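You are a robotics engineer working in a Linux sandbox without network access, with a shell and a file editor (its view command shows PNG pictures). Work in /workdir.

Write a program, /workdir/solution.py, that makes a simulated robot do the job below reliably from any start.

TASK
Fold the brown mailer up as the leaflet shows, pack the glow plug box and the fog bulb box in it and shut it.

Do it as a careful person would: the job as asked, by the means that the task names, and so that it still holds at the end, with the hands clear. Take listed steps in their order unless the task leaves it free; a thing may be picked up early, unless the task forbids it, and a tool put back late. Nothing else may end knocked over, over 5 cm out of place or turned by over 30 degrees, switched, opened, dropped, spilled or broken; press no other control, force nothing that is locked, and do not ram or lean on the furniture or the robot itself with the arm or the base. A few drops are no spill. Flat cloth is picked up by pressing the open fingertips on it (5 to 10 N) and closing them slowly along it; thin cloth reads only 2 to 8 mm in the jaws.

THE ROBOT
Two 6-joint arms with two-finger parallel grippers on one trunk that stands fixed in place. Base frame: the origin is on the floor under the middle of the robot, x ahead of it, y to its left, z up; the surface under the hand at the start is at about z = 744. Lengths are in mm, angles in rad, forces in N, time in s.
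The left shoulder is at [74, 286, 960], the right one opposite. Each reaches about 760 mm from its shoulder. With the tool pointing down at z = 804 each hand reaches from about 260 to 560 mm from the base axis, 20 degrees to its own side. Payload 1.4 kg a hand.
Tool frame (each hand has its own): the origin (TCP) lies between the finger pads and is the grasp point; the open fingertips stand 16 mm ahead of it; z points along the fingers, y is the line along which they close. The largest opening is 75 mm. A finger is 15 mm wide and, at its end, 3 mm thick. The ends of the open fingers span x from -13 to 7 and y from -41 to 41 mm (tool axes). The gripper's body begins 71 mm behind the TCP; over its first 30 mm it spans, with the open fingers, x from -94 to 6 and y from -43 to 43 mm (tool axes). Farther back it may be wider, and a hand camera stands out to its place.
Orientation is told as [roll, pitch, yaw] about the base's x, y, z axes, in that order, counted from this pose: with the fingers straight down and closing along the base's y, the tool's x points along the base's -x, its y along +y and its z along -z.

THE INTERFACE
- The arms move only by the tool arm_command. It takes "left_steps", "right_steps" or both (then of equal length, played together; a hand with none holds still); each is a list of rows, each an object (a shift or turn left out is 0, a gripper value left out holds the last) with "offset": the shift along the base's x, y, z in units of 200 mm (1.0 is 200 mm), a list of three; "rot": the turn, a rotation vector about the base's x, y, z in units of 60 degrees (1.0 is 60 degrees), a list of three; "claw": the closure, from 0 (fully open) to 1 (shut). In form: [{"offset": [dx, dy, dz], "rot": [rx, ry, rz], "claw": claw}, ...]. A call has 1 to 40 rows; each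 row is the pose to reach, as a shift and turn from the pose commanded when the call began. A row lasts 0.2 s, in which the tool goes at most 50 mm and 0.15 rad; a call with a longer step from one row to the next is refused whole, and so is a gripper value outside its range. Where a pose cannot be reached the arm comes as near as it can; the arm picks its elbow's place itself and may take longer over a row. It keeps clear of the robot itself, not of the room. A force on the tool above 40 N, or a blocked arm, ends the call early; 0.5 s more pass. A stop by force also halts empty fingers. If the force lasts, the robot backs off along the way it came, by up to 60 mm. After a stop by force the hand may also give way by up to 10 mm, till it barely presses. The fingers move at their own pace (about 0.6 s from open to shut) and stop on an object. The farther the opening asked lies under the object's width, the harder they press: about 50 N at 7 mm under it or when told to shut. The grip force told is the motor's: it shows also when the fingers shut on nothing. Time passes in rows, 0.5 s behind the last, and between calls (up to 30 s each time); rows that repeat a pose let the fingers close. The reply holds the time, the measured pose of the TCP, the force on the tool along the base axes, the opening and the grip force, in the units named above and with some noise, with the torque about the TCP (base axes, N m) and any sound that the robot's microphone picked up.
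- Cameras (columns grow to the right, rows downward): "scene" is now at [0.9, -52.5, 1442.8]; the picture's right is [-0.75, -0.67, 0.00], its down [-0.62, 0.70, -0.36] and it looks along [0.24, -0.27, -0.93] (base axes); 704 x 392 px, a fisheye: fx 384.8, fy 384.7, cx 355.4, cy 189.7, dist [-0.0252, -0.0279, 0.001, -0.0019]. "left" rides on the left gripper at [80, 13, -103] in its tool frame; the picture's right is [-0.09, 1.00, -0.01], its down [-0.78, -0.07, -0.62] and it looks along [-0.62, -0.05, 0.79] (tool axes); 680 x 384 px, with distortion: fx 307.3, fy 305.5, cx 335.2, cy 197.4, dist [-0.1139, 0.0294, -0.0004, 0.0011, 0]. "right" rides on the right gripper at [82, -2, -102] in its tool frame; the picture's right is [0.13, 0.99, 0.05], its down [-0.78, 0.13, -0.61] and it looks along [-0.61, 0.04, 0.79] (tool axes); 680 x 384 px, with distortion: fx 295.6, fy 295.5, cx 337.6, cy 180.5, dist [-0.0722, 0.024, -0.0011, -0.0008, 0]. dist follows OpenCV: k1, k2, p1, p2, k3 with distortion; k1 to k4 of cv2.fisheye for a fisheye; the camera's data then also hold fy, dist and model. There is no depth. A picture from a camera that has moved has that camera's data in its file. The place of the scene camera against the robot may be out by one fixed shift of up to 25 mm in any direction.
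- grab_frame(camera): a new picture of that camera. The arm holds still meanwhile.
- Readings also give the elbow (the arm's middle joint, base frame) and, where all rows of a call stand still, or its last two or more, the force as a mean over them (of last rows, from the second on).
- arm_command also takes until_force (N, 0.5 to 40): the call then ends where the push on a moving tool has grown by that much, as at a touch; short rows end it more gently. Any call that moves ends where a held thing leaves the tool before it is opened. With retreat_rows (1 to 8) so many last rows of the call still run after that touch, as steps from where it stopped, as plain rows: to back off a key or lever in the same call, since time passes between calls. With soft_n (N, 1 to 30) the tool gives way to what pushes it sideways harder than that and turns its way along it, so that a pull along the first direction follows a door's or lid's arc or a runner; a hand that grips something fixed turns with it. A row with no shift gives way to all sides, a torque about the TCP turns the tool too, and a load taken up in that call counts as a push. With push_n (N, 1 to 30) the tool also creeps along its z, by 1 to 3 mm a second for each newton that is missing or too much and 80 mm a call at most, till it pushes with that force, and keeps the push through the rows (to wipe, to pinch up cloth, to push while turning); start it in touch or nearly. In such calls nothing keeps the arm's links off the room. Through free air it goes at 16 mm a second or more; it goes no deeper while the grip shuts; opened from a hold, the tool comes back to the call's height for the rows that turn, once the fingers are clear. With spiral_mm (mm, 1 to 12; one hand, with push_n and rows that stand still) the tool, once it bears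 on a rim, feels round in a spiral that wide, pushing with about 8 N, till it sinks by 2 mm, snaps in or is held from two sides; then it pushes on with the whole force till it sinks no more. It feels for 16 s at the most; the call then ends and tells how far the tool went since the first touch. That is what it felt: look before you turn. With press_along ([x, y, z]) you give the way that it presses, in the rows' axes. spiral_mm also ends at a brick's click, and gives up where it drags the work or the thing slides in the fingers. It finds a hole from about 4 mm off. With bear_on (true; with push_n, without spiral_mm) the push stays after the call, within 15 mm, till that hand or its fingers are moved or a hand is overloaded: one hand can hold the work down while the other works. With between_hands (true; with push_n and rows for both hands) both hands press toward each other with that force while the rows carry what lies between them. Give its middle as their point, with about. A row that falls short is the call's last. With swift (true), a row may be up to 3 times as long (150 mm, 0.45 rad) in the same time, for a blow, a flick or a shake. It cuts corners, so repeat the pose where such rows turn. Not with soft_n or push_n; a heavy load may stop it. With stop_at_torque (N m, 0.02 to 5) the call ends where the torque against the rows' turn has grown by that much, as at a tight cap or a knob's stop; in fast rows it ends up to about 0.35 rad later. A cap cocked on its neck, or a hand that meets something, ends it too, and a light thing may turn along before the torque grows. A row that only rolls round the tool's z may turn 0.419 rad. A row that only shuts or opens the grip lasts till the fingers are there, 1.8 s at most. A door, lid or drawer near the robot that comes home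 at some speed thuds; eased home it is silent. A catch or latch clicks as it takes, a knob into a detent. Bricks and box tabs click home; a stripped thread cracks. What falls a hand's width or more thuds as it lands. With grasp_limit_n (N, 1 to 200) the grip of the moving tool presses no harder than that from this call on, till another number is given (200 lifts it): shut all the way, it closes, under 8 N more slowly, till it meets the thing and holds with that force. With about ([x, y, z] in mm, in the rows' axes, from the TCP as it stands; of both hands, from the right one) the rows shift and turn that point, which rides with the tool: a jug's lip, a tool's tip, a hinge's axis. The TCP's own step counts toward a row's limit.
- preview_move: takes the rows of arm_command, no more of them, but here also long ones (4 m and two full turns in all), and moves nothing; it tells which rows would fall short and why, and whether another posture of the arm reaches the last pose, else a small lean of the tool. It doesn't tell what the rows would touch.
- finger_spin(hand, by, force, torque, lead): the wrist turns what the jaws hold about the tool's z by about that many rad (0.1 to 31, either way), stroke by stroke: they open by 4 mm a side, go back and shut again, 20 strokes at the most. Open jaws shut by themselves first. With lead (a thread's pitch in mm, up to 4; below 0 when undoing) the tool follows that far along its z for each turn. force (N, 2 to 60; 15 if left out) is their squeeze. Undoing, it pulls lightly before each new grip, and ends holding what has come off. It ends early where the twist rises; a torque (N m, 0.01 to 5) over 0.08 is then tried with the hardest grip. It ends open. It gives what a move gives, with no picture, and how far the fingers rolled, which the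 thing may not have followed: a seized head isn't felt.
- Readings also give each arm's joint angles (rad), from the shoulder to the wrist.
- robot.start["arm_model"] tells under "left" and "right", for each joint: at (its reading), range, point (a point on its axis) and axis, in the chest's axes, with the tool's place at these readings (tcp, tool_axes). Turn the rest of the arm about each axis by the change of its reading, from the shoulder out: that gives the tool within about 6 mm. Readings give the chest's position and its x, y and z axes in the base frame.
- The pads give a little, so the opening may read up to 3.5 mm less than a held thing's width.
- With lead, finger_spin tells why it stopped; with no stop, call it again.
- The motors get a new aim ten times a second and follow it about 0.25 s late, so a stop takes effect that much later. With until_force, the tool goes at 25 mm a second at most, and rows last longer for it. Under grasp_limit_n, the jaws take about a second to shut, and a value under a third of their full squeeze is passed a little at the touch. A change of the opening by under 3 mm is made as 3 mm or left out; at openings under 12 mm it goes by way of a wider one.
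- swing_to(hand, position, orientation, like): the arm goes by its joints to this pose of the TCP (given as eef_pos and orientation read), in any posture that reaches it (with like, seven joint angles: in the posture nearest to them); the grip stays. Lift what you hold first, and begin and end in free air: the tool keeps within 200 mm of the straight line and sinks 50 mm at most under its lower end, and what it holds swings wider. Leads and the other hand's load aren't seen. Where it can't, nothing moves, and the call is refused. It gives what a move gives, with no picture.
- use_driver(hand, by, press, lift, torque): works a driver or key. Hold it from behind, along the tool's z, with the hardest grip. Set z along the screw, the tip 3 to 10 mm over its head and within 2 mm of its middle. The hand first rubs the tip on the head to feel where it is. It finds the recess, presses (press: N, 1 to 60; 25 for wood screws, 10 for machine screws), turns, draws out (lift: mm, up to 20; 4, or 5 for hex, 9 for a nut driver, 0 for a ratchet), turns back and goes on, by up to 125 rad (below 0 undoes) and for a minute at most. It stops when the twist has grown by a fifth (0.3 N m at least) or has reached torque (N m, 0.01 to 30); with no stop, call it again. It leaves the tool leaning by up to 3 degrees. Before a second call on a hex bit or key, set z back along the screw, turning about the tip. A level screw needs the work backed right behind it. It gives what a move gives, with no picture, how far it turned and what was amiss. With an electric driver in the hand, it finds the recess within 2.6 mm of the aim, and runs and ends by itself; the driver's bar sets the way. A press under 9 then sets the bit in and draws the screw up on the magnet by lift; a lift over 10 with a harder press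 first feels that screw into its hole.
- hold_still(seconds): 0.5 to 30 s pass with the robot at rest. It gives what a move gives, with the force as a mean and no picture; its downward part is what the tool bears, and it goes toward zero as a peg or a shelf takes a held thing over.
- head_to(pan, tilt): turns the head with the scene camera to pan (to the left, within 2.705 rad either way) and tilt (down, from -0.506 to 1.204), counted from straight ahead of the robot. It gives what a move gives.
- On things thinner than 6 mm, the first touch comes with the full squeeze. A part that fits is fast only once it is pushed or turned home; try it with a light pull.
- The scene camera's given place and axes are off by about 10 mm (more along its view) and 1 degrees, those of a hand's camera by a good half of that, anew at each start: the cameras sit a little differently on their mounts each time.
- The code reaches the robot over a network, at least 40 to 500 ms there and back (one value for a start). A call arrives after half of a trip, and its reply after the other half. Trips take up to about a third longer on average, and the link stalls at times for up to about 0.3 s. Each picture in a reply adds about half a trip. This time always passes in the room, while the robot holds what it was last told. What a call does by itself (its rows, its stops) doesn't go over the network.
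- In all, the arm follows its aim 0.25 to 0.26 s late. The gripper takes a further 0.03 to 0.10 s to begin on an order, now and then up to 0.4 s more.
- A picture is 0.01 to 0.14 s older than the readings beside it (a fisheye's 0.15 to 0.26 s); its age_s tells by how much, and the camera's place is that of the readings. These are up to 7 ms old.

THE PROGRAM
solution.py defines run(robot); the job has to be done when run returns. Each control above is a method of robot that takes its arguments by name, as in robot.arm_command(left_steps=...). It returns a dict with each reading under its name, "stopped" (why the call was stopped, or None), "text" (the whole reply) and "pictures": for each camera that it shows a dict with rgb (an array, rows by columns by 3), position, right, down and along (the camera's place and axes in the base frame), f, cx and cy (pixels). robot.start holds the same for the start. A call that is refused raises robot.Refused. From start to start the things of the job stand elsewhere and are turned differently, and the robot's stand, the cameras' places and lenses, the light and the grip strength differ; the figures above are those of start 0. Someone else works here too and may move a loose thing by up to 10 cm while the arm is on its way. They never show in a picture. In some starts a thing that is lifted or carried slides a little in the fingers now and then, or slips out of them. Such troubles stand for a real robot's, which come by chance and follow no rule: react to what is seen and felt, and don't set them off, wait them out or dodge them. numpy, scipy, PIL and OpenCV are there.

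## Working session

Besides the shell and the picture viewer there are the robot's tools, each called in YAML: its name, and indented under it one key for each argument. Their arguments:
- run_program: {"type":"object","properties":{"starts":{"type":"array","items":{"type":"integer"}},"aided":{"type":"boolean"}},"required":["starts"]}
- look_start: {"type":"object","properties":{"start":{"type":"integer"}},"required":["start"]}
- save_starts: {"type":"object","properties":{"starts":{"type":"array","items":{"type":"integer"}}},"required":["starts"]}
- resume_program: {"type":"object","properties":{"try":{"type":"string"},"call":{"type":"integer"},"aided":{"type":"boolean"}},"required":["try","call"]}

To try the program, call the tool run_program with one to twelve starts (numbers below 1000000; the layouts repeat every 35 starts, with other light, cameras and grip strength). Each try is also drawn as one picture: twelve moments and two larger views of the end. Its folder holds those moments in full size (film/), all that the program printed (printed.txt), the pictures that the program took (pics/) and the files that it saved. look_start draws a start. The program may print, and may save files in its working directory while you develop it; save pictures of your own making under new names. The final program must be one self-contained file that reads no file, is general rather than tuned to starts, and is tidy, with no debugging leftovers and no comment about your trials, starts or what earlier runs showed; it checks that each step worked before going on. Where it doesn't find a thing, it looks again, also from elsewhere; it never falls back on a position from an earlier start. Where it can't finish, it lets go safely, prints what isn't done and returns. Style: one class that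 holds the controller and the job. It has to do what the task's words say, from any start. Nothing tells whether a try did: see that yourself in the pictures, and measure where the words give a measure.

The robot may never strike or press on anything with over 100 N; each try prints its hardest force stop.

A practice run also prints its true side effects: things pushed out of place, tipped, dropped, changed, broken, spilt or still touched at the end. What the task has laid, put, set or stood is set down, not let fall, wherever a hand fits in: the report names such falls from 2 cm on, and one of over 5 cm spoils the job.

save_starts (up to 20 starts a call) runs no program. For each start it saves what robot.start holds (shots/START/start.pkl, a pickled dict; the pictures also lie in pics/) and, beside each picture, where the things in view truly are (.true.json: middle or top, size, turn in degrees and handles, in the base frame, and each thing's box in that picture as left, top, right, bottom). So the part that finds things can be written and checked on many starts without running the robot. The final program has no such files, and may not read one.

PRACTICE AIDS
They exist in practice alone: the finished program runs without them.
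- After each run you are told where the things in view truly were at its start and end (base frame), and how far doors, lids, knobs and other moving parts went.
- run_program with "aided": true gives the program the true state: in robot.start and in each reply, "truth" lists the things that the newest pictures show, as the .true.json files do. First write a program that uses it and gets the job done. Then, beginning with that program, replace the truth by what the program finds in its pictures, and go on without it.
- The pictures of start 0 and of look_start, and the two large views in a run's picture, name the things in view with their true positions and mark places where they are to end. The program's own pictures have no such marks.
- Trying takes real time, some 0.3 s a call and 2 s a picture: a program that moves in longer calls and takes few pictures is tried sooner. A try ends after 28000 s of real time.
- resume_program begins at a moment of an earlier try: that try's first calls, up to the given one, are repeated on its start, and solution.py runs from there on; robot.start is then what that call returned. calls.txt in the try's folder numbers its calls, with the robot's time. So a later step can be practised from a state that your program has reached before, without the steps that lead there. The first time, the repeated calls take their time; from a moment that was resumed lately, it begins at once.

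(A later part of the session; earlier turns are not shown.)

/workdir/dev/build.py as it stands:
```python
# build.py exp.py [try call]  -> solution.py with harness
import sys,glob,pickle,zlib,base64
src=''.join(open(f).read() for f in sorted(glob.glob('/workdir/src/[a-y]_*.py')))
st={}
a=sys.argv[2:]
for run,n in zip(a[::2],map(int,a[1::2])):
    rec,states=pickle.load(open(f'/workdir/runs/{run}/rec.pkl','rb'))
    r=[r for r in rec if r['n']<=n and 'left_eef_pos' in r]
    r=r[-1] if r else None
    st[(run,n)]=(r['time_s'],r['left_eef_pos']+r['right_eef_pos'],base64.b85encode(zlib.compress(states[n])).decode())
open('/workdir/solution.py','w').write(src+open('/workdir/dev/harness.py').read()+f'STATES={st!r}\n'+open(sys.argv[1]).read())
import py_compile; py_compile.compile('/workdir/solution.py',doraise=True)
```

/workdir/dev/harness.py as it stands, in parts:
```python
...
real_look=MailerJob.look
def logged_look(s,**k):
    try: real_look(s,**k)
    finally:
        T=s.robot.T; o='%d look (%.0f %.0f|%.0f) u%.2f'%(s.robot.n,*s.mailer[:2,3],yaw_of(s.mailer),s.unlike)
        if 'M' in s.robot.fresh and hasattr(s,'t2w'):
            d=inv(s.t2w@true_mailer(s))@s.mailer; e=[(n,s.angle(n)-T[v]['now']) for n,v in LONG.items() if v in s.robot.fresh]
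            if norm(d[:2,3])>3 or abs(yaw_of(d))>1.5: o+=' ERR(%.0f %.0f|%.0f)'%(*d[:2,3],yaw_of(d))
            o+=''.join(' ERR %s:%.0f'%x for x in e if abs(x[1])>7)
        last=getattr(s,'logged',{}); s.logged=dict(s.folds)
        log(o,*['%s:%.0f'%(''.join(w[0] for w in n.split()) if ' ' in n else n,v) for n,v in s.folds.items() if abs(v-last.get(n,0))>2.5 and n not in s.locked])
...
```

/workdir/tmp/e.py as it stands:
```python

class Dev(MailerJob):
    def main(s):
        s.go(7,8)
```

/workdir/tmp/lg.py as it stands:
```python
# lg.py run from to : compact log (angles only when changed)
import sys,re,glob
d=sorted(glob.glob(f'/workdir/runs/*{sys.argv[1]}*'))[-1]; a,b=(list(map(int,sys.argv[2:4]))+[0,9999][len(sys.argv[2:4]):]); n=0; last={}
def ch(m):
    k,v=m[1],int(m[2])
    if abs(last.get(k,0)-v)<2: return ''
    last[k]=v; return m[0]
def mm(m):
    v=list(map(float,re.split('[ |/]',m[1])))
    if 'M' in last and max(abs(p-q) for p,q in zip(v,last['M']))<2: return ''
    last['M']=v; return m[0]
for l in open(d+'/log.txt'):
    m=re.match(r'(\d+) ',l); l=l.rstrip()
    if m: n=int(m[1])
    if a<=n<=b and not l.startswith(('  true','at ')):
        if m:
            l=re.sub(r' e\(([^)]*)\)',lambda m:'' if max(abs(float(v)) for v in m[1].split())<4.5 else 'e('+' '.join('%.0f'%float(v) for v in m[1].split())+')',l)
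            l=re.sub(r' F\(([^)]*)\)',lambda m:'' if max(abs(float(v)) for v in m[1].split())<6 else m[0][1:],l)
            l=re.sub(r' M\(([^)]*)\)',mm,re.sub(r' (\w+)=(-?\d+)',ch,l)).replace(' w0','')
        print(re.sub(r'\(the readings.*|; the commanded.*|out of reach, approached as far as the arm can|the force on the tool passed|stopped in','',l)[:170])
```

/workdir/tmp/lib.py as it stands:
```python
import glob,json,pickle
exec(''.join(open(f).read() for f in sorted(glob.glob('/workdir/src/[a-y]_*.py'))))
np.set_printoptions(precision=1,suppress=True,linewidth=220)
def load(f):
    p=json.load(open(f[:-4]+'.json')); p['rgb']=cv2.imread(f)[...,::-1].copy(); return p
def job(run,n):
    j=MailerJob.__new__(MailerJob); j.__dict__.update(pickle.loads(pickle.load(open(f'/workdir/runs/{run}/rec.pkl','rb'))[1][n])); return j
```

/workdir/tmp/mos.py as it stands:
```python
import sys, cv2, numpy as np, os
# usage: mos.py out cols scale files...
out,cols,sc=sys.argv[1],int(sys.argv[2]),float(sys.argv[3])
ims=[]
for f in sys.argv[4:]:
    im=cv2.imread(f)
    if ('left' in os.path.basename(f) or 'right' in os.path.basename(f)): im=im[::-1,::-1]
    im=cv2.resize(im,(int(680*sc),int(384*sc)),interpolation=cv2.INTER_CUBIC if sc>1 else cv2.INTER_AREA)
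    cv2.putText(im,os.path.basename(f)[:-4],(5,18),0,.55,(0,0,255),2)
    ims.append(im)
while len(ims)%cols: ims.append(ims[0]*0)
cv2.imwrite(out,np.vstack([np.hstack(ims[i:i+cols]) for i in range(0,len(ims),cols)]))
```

```bash
cd /workdir && sed -i 's/def logged_look(s,\*\*k):/def logged_look(s,*a,**k):/; s/try: real_look(s,\*\*k)/try: real_look(s,*a,**k)/' dev/harness.py && python3 dev/build.py tmp/e.py 088_start44 185 && ls runs/088_start47/pics | head -8 && python3 tmp/mos.py tmp/a.png 2 1 runs/088_start47/pics/003_scene.png runs/088_start40/pics/003_scene.png 2>&1 | tail -1; ls runs/088_start40/pics | head -8
```

```text
000_left.json
000_left.png
000_right.json
000_right.png
000_scene.json
000_scene.png
003_scene.json
003_scene.png
000_left.json
000_left.png
000_right.json
000_right.png
000_scene.json
000_scene.png
003_scene.json
003_scene.png
```

resume_program:
  try: "088_start44"
  call: 185
  aided: true

```text
start 44: the program ran to its end; ended at 578 s after 40 calls; force stops 0; side effects: none; picture: runs/089_start44/film.png
truly, at the start (base frame, mm): brown mailer middle [363.0, 35.0, 742.0], turned -84.0 degrees; glow plug box middle [418.0, -255.0, 753.0], turned -132.0 degrees; brown mailer inside top [367.0, 36.0, 743.0], turned -84.0 degrees; fog bulb box middle [499.0, 424.0, 755.0], turned 6.0 degrees; brown mailer left wall top middle [347.0, 189.0, 742.0], turned to 0.0 degrees (shut 90.0, open 0.0); brown mailer left outer wall middle [350.0, 160.0, 742.0], turned to -0.0 degrees (shut 90.0, open 0.0); brown mailer right front ear middle [294.0, -92.0, 742.0], turned to -0.0 degrees (shut 90.0, open 0.0); brown mailer left inner wall middle [344.0, 219.0, 742.0], turned to 0.0 degrees (shut 90.0, open 0.0); brown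 mailer right outer wall middle [376.0, -89.0, 742.0], turned to -0.0 degrees (shut 90.0, open 0.0); brown mailer right wall top middle [379.0, -119.0, 742.0], turned to 0.0 degrees (shut 90.0, open 0.0); brown mailer left back ear middle [432.0, 163.0, 742.0], turned to 0.0 degrees (shut 90.0, open 0.0); brown mailer left front ear middle [269.0, 146.0, 742.0], turned to -0.0 degrees (shut 90.0, open 0.0); brown mailer right inner wall middle [382.0, -148.0, 742.0], turned to 0.0 degrees (shut 90.0, open 0.0); brown mailer front wall middle [281.0, 27.0, 742.0], turned to 0.0 degrees (shut 90.0, open 0.0); brown mailer right back ear middle [457.0, -75.0, 742.0], turned to 0.0 degrees (shut 90.0, open 0.0); brown mailer back wall middle [446.0, 44.0, 742.0], turned to -0.0 degrees (shut 90.0, open 0.0)
truly, at the end (base frame, mm): brown mailer middle [433.0, -2.0, 742.0], turned -91.0 degrees; glow plug box middle [361.0, -384.0, 753.0], turned -179.0 degrees; brown mailer inside top [437.0, -2.0, 743.0], turned -91.0 degrees; fog bulb box middle [499.0, 424.0, 755.0], turned 6.0 degrees; brown mailer right inner wall middle [429.0, -172.0, 789.0], turned to 1.0 degrees (shut 90.0, open 0.0); brown mailer right wall top middle [430.0, -148.0, 773.0], turned to 0.9 degrees (shut 90.0, open 0.0); brown mailer right lid wing middle [499.0, -110.0, 850.0], turned to 0.0 degrees (shut 90.0, open 0.0); brown mailer right outer wall middle [430.0, -123.0, 756.0], turned to 32.9 degrees (shut 90.0, open 0.0); brown mailer right front ear middle [399.0, -96.0, 767.0], turned to 90.7 degrees (shut 90.0, open 0.0); brown mailer right back ear middle [462.0, -98.0, 767.0], turned to 90.7 degrees (shut 90.0, open 0.0); brown mailer lid middle [501.0, -4.0, 849.0], turned to -13.1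 degrees (shut 90.0, open 0.0); brown mailer tuck flap middle [518.0, -4.0, 924.0], turned to -1.4 degrees (shut 90.0, open 0.0); brown mailer front wall middle [376.0, -1.0, 768.0], turned to 89.8 degrees (shut 90.0, open 0.0); brown mailer back wall middle [489.0, -4.0, 769.0], turned to 90.5 degrees (shut 90.0, open 0.0); brown mailer left wall top middle [435.0, 93.0, 795.0], turned to 89.4 degrees (shut 90.0, open 0.0); brown mailer left front ear middle [403.0, 93.0, 767.0], turned to 89.5 degrees (shut 90.0, open 0.0)
truly, parts that move: brown mailer left wall top turns from 90 (shut) to 0 (open) degrees: 0 at the start, 0 to 98.6 on the way, 89.4 at the end; brown mailer left outer wall turns from 90 (shut) to 0 (open) degrees: -0 at the start, -0 to 90.5 on the way, 89.5 at the end; brown mailer right front ear turns from 90 (shut) to 0 (open) degrees: -0 at the start, -0 to 172 on the way, 90.7 at the end; brown mailer left inner wall turns from 90 (shut) to 0 (open) degrees: 0 at the start, 0 to 110.4 on the way, 89.8 at the end; brown mailer right outer wall turns from 90 (shut) to 0 (open) degrees: -0 at the start, -0.1 to 85 on the way, 32.9 at the end; brown mailer right wall top turns from 90 (shut) to 0 (open) degrees: 0 at the start, -0.1 to 6.1 on the way, 0.9 at the end; brown mailer left back ear turns from 90 (shut) to 0 (open) degrees: 0 at the start, -1.3 to 172 on the way, 89.5 at the end; brown mailer left front ear turns from 90 (shut) to 0 (open) degrees: -0 at the start, -0 to 172 on the way, 89.5 at the end
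```

```bash
cd /workdir && sed -i 's/if max(abs(float(v)) for v in m\[1\].split())<4.5/if max(abs(float(v)) for v in m[1].split())<float(os.environ.get("E",4.5))/; s/^import sys,re,glob/import sys,re,glob,os/' tmp/lg.py; E=0 python3 tmp/lg.py 089_start44 200 222
```

```text
200 r(10 -96 21)e(-2 -1 -1) w3 M(-5 6 3|0/0) B=79 F=90 lbe=91 lfe=92 low=36 rbe=92 rfe=92 row=40
201 r(-34 -108 -17)e(32 12 21)F(-4 -2 25) w3 B=91 F=92 row=36
202 r(-10 -100 -3)e(12 4 10)F(-5 -3 16) w2
203 look (432 -7|1) u0.00 back:86
204 l(-56 61 97)e(-1 -0 -1) w32
205 l(-100 298 150)e(-1 -0 -0) w32 L=4
206 l(2 63 173)e(-3 -0 0)
207 l(26 63 177)e(-1 0 0) M(5 5 3|-4/0) L=-14
208 l(26 163 177)e(-2 2 -1)
209 r(4 -96 8)e(2 -1 1) w2 M(2 5 3|-2/0)
210 r(4 -96 10)e(2 -1 -0) w2
211 r(4 -96 11)e(2 -1 -2) w2
212 r(4 -96 13)e(0 -1 -2) w2 M(-0 4 4|-2/0)
213 look (438 -10|-1) u0.00 lid:-12 flap:4
214 l(-8 176 27)e(-2 2 -2) M(-7 7 4|0/0)
215 l(-8 100 84)e(1 4 -2) M(-9 7 4|1/1) liw=3 low=87 lwt=3
216 l(-10 85 31)e(5 -5 5) w38 M(-8 4 4|1/0) liw=29 lwt=99
217 l(-7 95 16)e(2 -1 -1) w8 M(-10 6 4|1/1) lfe=90 liw=110 low=90 lwt=70
218 r(-7 -212 127)e(-0 -1 -2) w28 M(-12 5 4|1/1) F=90
219 l(-21 105 1)e(18 -34 8)F(0 5 21) w15 M(1 -24 3|2/0) liw=92 lwt=89 row=33 !! heard: click, click
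220 l(-7 95 16)e(0 1 1) w8 M(-8 8 4|0/1) liw=94 lwt=86
221 l(-21 105 1)e(13 -23 10)F(-5 6 26) w17 M(-3 -14 3|1/0) liw=87 lwt=94
222 l(-7 95 16)e(0 1 1) w9 M(-6 8 4|0/0) liw=90 lwt=91
```

```bash
cd /workdir && grep look runs/089_start44/log.txt; cat src/a_track.py; sed -n 1,60p dev/trk.py
```

```text
186 look (428 -1|1) u0.00
191 look (429 -4|1) u0.00 front:87
196 look (432 -8|1) u0.00 front:90 back:81
203 look (432 -7|1) u0.00 back:86
213 look (438 -10|-1) u0.00 lid:-12 flap:4
225 look (438 -8|-2) u0.00 front:86 lo:90 ro:35 lt:84 li:96

def card_and_shade(picture):
    """Per pixel of the head camera, how surely it shows card and how light that is, both from 0 to 1."""
    warmth, light = warmth_and_light(picture)
    middle = np.s_[120:320, 200:500]
    warmth = warmth - np.percentile(warmth[middle], 35)
    warm = warmth[middle] > .15
    level, usual = (np.percentile([*image[middle][warm], least], 35) for image, least in ((warmth, .3), (light, 100)))
    return np.float32(np.clip(2 * warmth / level - .5, 0, 1)), np.float32(np.clip(.5 + .7 * np.log((light + 5) / usual), 0, 1))


def mailer_outlines(picture, camera, state):
    """The pixels of each panel's corners, farthest panel first. The state holds x, y, yaw and the creases' angles."""
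    poses, camera = panel_poses(dict(zip(CREASES, state[3:]))), inv(flat_pose(*state[:2], 0, state[2])) @ camera
    corners = [carry(poses[name], slab) for name, slab in SLABS.items()]
    pixels = np.split(np.nan_to_num(project(picture, camera, np.vstack(corners))), np.cumsum([len(slab) for slab in corners]))
    distances = [norm(slab.mean(0) - camera[:3, 3]) - 5 * slab[:, 2].mean() for slab in corners]
    return [(number + 1, pixels[number]) for number in np.argsort(distances)[::-1]]


def paint(outlines, colours, window):
    """A window of the picture, three times as fine, with each panel in its colour."""
    rows, columns = window
    image = np.full((3 * (rows.stop - rows.start), 3 * (columns.stop - columns.start), len(colours[0])), 0, np.uint8)
    for number, pixels in outlines:
        hull = cv2.convexHull(np.int32(16 * (3 * (pixels - (columns.start, rows.start)) + 1)))
        cv2.fillConvexPoly(image, hull, colours[number].tolist(), shift=4)
    return image


def silhouette(outlines, window):
    return paint(outlines, np.ones((len(SLABS) + 1, 1)), window)[1::3, 1::3, 0]


def window_around(outlines, margin, shape):
    pixels = np.vstack([pixels for _, pixels in outlines])[:, ::-1]
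    first = np.clip(pixels.min(0) - margin, 0, np.subtract(shape, 8)).astype(int)
    return tuple(map(slice, first, np.clip(pixels.max(0) + margin, first + 8, shape).astype(int)))


def search_mailer(picture, camera, evidence, state):
    """The state shifted and turned so that its silhouette covers the most evidence of card."""
    def placed(state):
        outlines = mailer_outlines(picture, camera, state)
        tight, wide = (window_around(outlines, margin, evidence.shape) for margin in (0, 70))
        scores = cv2.matchTemplate(evidence[wide], np.float32(silhouette(outlines, tight)), cv2.TM_CCORR)
        _, score, _, corner = cv2.minMaxLoc(scores)
        pixel = project(picture, camera, (*state[:2], 30)) + corner + [wide[axis].start - tight[axis].start for axis in (1, 0)]
        return score, np.r_[on_level(picture, camera, pixel, 30)[:2], state[2:]]

    for turns in (range(-60, 61, 6), range(-9, 10, 3)):
        state = max((placed(state + angle * np.eye(len(state))[2]) for angle in turns), key=lambda found: found[0])[1]
    return state


def fit_mailer(picture, camera, seen, known, free, expected):
    """Moves and folds a drawing of the mailer till it looks like what is seen: per pixel, card or not, and its shade.

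    Gives the share of the mailer's area in which the two silhouettes still differ, and the state."""
    def outlines(state):
        return mailer_outlines(picture, camera, state)

    def shaded(state):
        labels = paint(outlines(state), np.arange(len(SLABS) + 1)[:, None], window)[1::3, 1::3].ravel()
        card, shade = (np.bincount(labels, (layer * known).ravel(), len(SLABS) + 1) for layer in cv2.split(seen))
        return 255 * np.c_[0 * card + 1, (shade + .5) / (card + 1)]

    def differences(state, colours, blur):
        drawn = cv2.resize(paint(outlines(state), colours, window), known.shape[::-1], interpolation=cv2.INTER_AREA)
        card, shade = cv2.split(cv2.GaussianBlur((np.float32(drawn) / 255 - seen) * known[..., None], (0, 0), blur)[::2, ::2])
        shade -= card / 2
        return np.r_[2 * card.ravel(), 4 * (shade - cv2.GaussianBlur(shade, (0, 0), blur)).ravel()]

    def cost(state):
        return (differences(state, shaded(state), 1.2) ** 2).sum() + SURPRISE * np.log1p(((state - expected) / STATE_DOUBT) ** 2).sum()

    def refined(state, blur):
        colours, off = shaded(state), (state - expected)[free]
        misses = differences(state, colours, blur)
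        slopes = np.array([(differences(state + nudge * unit, colours, blur) - differences(state - nudge * unit, colours, blur)) / (2 * nudge)
                           for nudge, unit in zip(STATE_NUDGE[free], units)])
        pull = SURPRISE / (STATE_DOUBT[free] ** 2 + off ** 2)
        return state - np.linalg.solve(slopes @ slopes.T + np.diag(pull), slopes @ misses + pull * off) @ units

    units, state = np.eye(len(expected))[free], expected
    window = window_around(outlines(state) + outlines(state * (1 - units[3:].sum(0))), 30, known.shape)
    seen, known = seen[window], known[window]
    for blurs in ((4, 3, 2), (2, 1.5, 1.2, 1.2)):
        for unit in units[3:]:
            state = min([state] + [np.where(unit, angle, state) for angle in range(0, 91, 15)], key=cost)
        for blur in blurs:
            state = refined(state, blur)
    unlike = abs(np.split(differences(state, shaded(state), 1.2), 2)[0]) > 1.3
    return 4 * unlike.sum() / (silhouette(outlines(state), window).sum() + 1), state


# offline tracker test: python3 dev/trk.py filter [step] -> tmp/trk.pkl
import sys,time,os; os.environ['OMP_NUM_THREADS']=os.environ['OPENBLAS_NUM_THREADS']='1'; sys.path[:0]=['/workdir/tmp']
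from lib import *
cv2.setNumThreads(1)
LONG={k:{'front':'front wall','back':'back wall','flap':'tuck flap'}.get(k,k.replace('outer','outer wall').replace('inner','inner wall').replace('top','wall top').replace('wing','lid wing')) for k in PANELS}
L=pickle.load(open('/workdir/tmp/looks.pkl','rb'))
L=[l for l in L if not np.array_equal(l['before']['mailer'],l['after']['mailer']) or l['before']['folds']!=l['after']['folds']]
def state_of(d): return np.array([*d['mailer'][:2,3],yaw_of(d['mailer']),*(d['folds'].get(k,0) for k in CREASES)])
def backdrop(run,C={}):
    if run not in C:
        l=[l for l in L if l['run'].split('_')[1]==run.split('_')[1]][0]; p=load(l['f']); a=l['after']
        m=paint(mailer_outlines(p,pose((0,0,-a['mailer'][2,3]))@a['scene_camera'],state_of(a)),np.ones((18,1)),np.s_[0:392,0:704])[1::3,1::3,0]
        C[run]=cv2.dilate(np.uint8((card_and_shade(p)[0]>.3)&(cv2.dilate(m,np.ones((13,13)))==0)),np.ones((5,5)))>0
    return C[run]
def one(l,keep=False,off=None):
    j=MailerJob.__new__(MailerJob); j.__dict__.update(pickle.loads(pickle.dumps(l['before']))); j.reading=l['reading']; p=load(l['f']); j.picture=lambda c:p
    j.backdrop=backdrop(l['run'])
    j.folds={k:v for k,v in j.folds.items() if abs(v)>7 or k=='lid' and j.folds.get('back',0)>7}; j.locked={}
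    for h in SIDE:
        if j.folds.get(h+' top',0)>65:
            n={h+' outer':90,h+' top':84,h+' inner':96,h+' front ear':90,h+' back ear':90}; j.folds.update(n); j.locked.update(n)
    if len(j.locked)==10: j.locked.update(front=89,back=91)
    pr=[q for q in L if q['run']==l['run'] and q['n']<l['n']]; j.seen_folds={k:v for k,v in (pr[-1]['after']['folds'] if pr else j.folds).items() if k in j.folds}
    if off is not None: off(j)
    t=time.process_time()
    try: j.look()
    except Failure: pass
    t=time.process_time()-t; r=(state_of(j.__dict__),0,j.unlike,0,np.ones((392,704)))
    e=state_of(j.__dict__)-state_of(l['after']); e[2]=(e[2]+180)%360-180; e[3:][[LONG[k] not in l['T'] for k in CREASES]]=np.nan
    return (e,r[1],r[2],t)+((j,p,r) if keep else ())
def show(ls,off=None):
    ims=[]
    for l in ls:
        e,c,u,t,j,p,r=one(l,True,off); print(l['run'],l['n'],e,'%.0f %.3f'%(c,u))
        im=p['rgb'][...,::-1]*(.55+.45*r[4][...,None]); im=cv2.resize(np.uint8(im[50:310,200:500]),None,fx=2,fy=2,interpolation=cv2.INTER_CUBIC)
        for _,px in mailer_outlines(p,pose((0,0,-j.mailer[2,3]))@j.scene_camera,r[0]): cv2.polylines(im,[np.int32(16*(2*(px[1::2]-(200,50))+.5))],True,(255,0,0),1,cv2.LINE_AA,4)
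        ims.append(im)
    while len(ims)%3: ims.append(ims[0]*0)
    cv2.imwrite('/workdir/tmp/a.png',np.vstack([np.hstack(ims[i:i+3]) for i in range(0,len(ims),3)]))
def kick(j):
    g=np.random.default_rng(int(j.mailer[0,3]*1000)); a=g.uniform(0,360); j.mailer=j.mailer@flat_pose(100*cos(a),100*sin(a),0,g.uniform(-30,30))
def pick(run,*ns): return [l for l in L if run in l['run'] and l['n'] in ns]
NAMES='x y yaw'.split()+[''.join(w[0] for w in k.split()) if ' ' in k else k[:4] for k in CREASES]
def report(S,R):
    import warnings; warnings.simplefilter('ignore')
    E=np.array([r[0] for r in R]); print(' '*15,' '.join('%5s'%k for k in NAMES),'time %.1f'%np.mean([r[3] for r in R]))
    for st in dict.fromkeys(l['stage'] for l in S):
        i=[k for k,l in enumerate(S) if l['stage']==st]
        print('%-11s%4d'%(st,len(i)),' '.join('%5.1f'%v for v in np.nanmax(abs(E[i]),0)),'u %.3f'%max(R[k][2] for k in i))
    print('%-15s'%'median',' '.join('%5.1f'%v for v in np.nanmedian(E,0))); print('%-15s'%'90%',' '.join('%5.1f'%v for v in np.nanpercentile(abs(E),90,0)))
if __name__=='__main__':
    from multiprocessing import Pool
    S=[l for l in L if re.search(sys.argv[1],l['run']+l['stage'])][::int((sys.argv+[1])[2])]
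    R=Pool(2).map(partial(one,off=kick if len(sys.argv)>3 else None),S); pickle.dump(([(l['run'],l['n'],l['stage']) for l in S],R),open('/workdir/tmp/trk.pkl','wb')); report(S,R)
```

View /workdir/tmp/a.png

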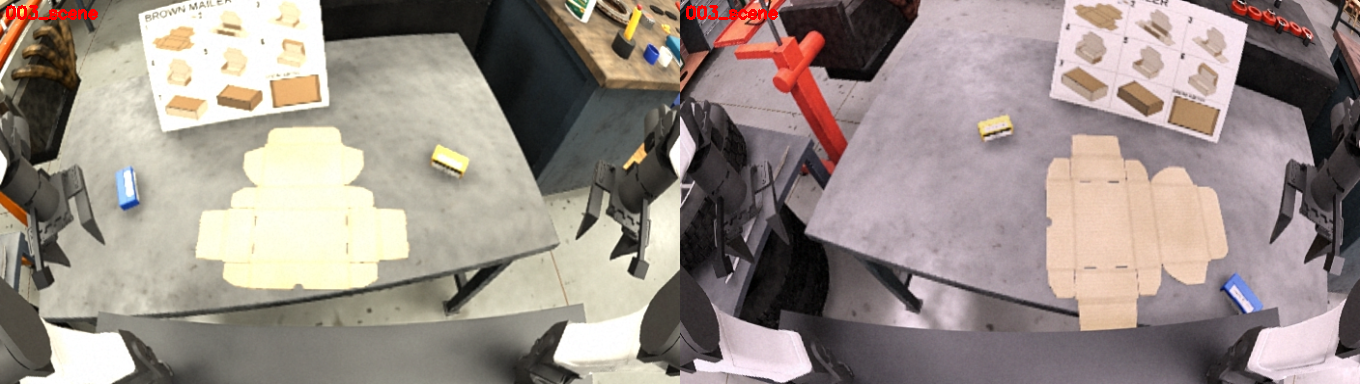

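```bash
cd /workdir && wc -l src/*.py
```

```text
  412 src/a_head.py
   96 src/a_track.py
  170 src/b_motion.py
  170 src/c_calib.py
  132 src/d_slide.py
  348 src/e_fold.py
  114 src/f_pack.py
  134 src/g_lid.py
   58 src/h_job.py
    4 src/z_run.py
 1638 total
```

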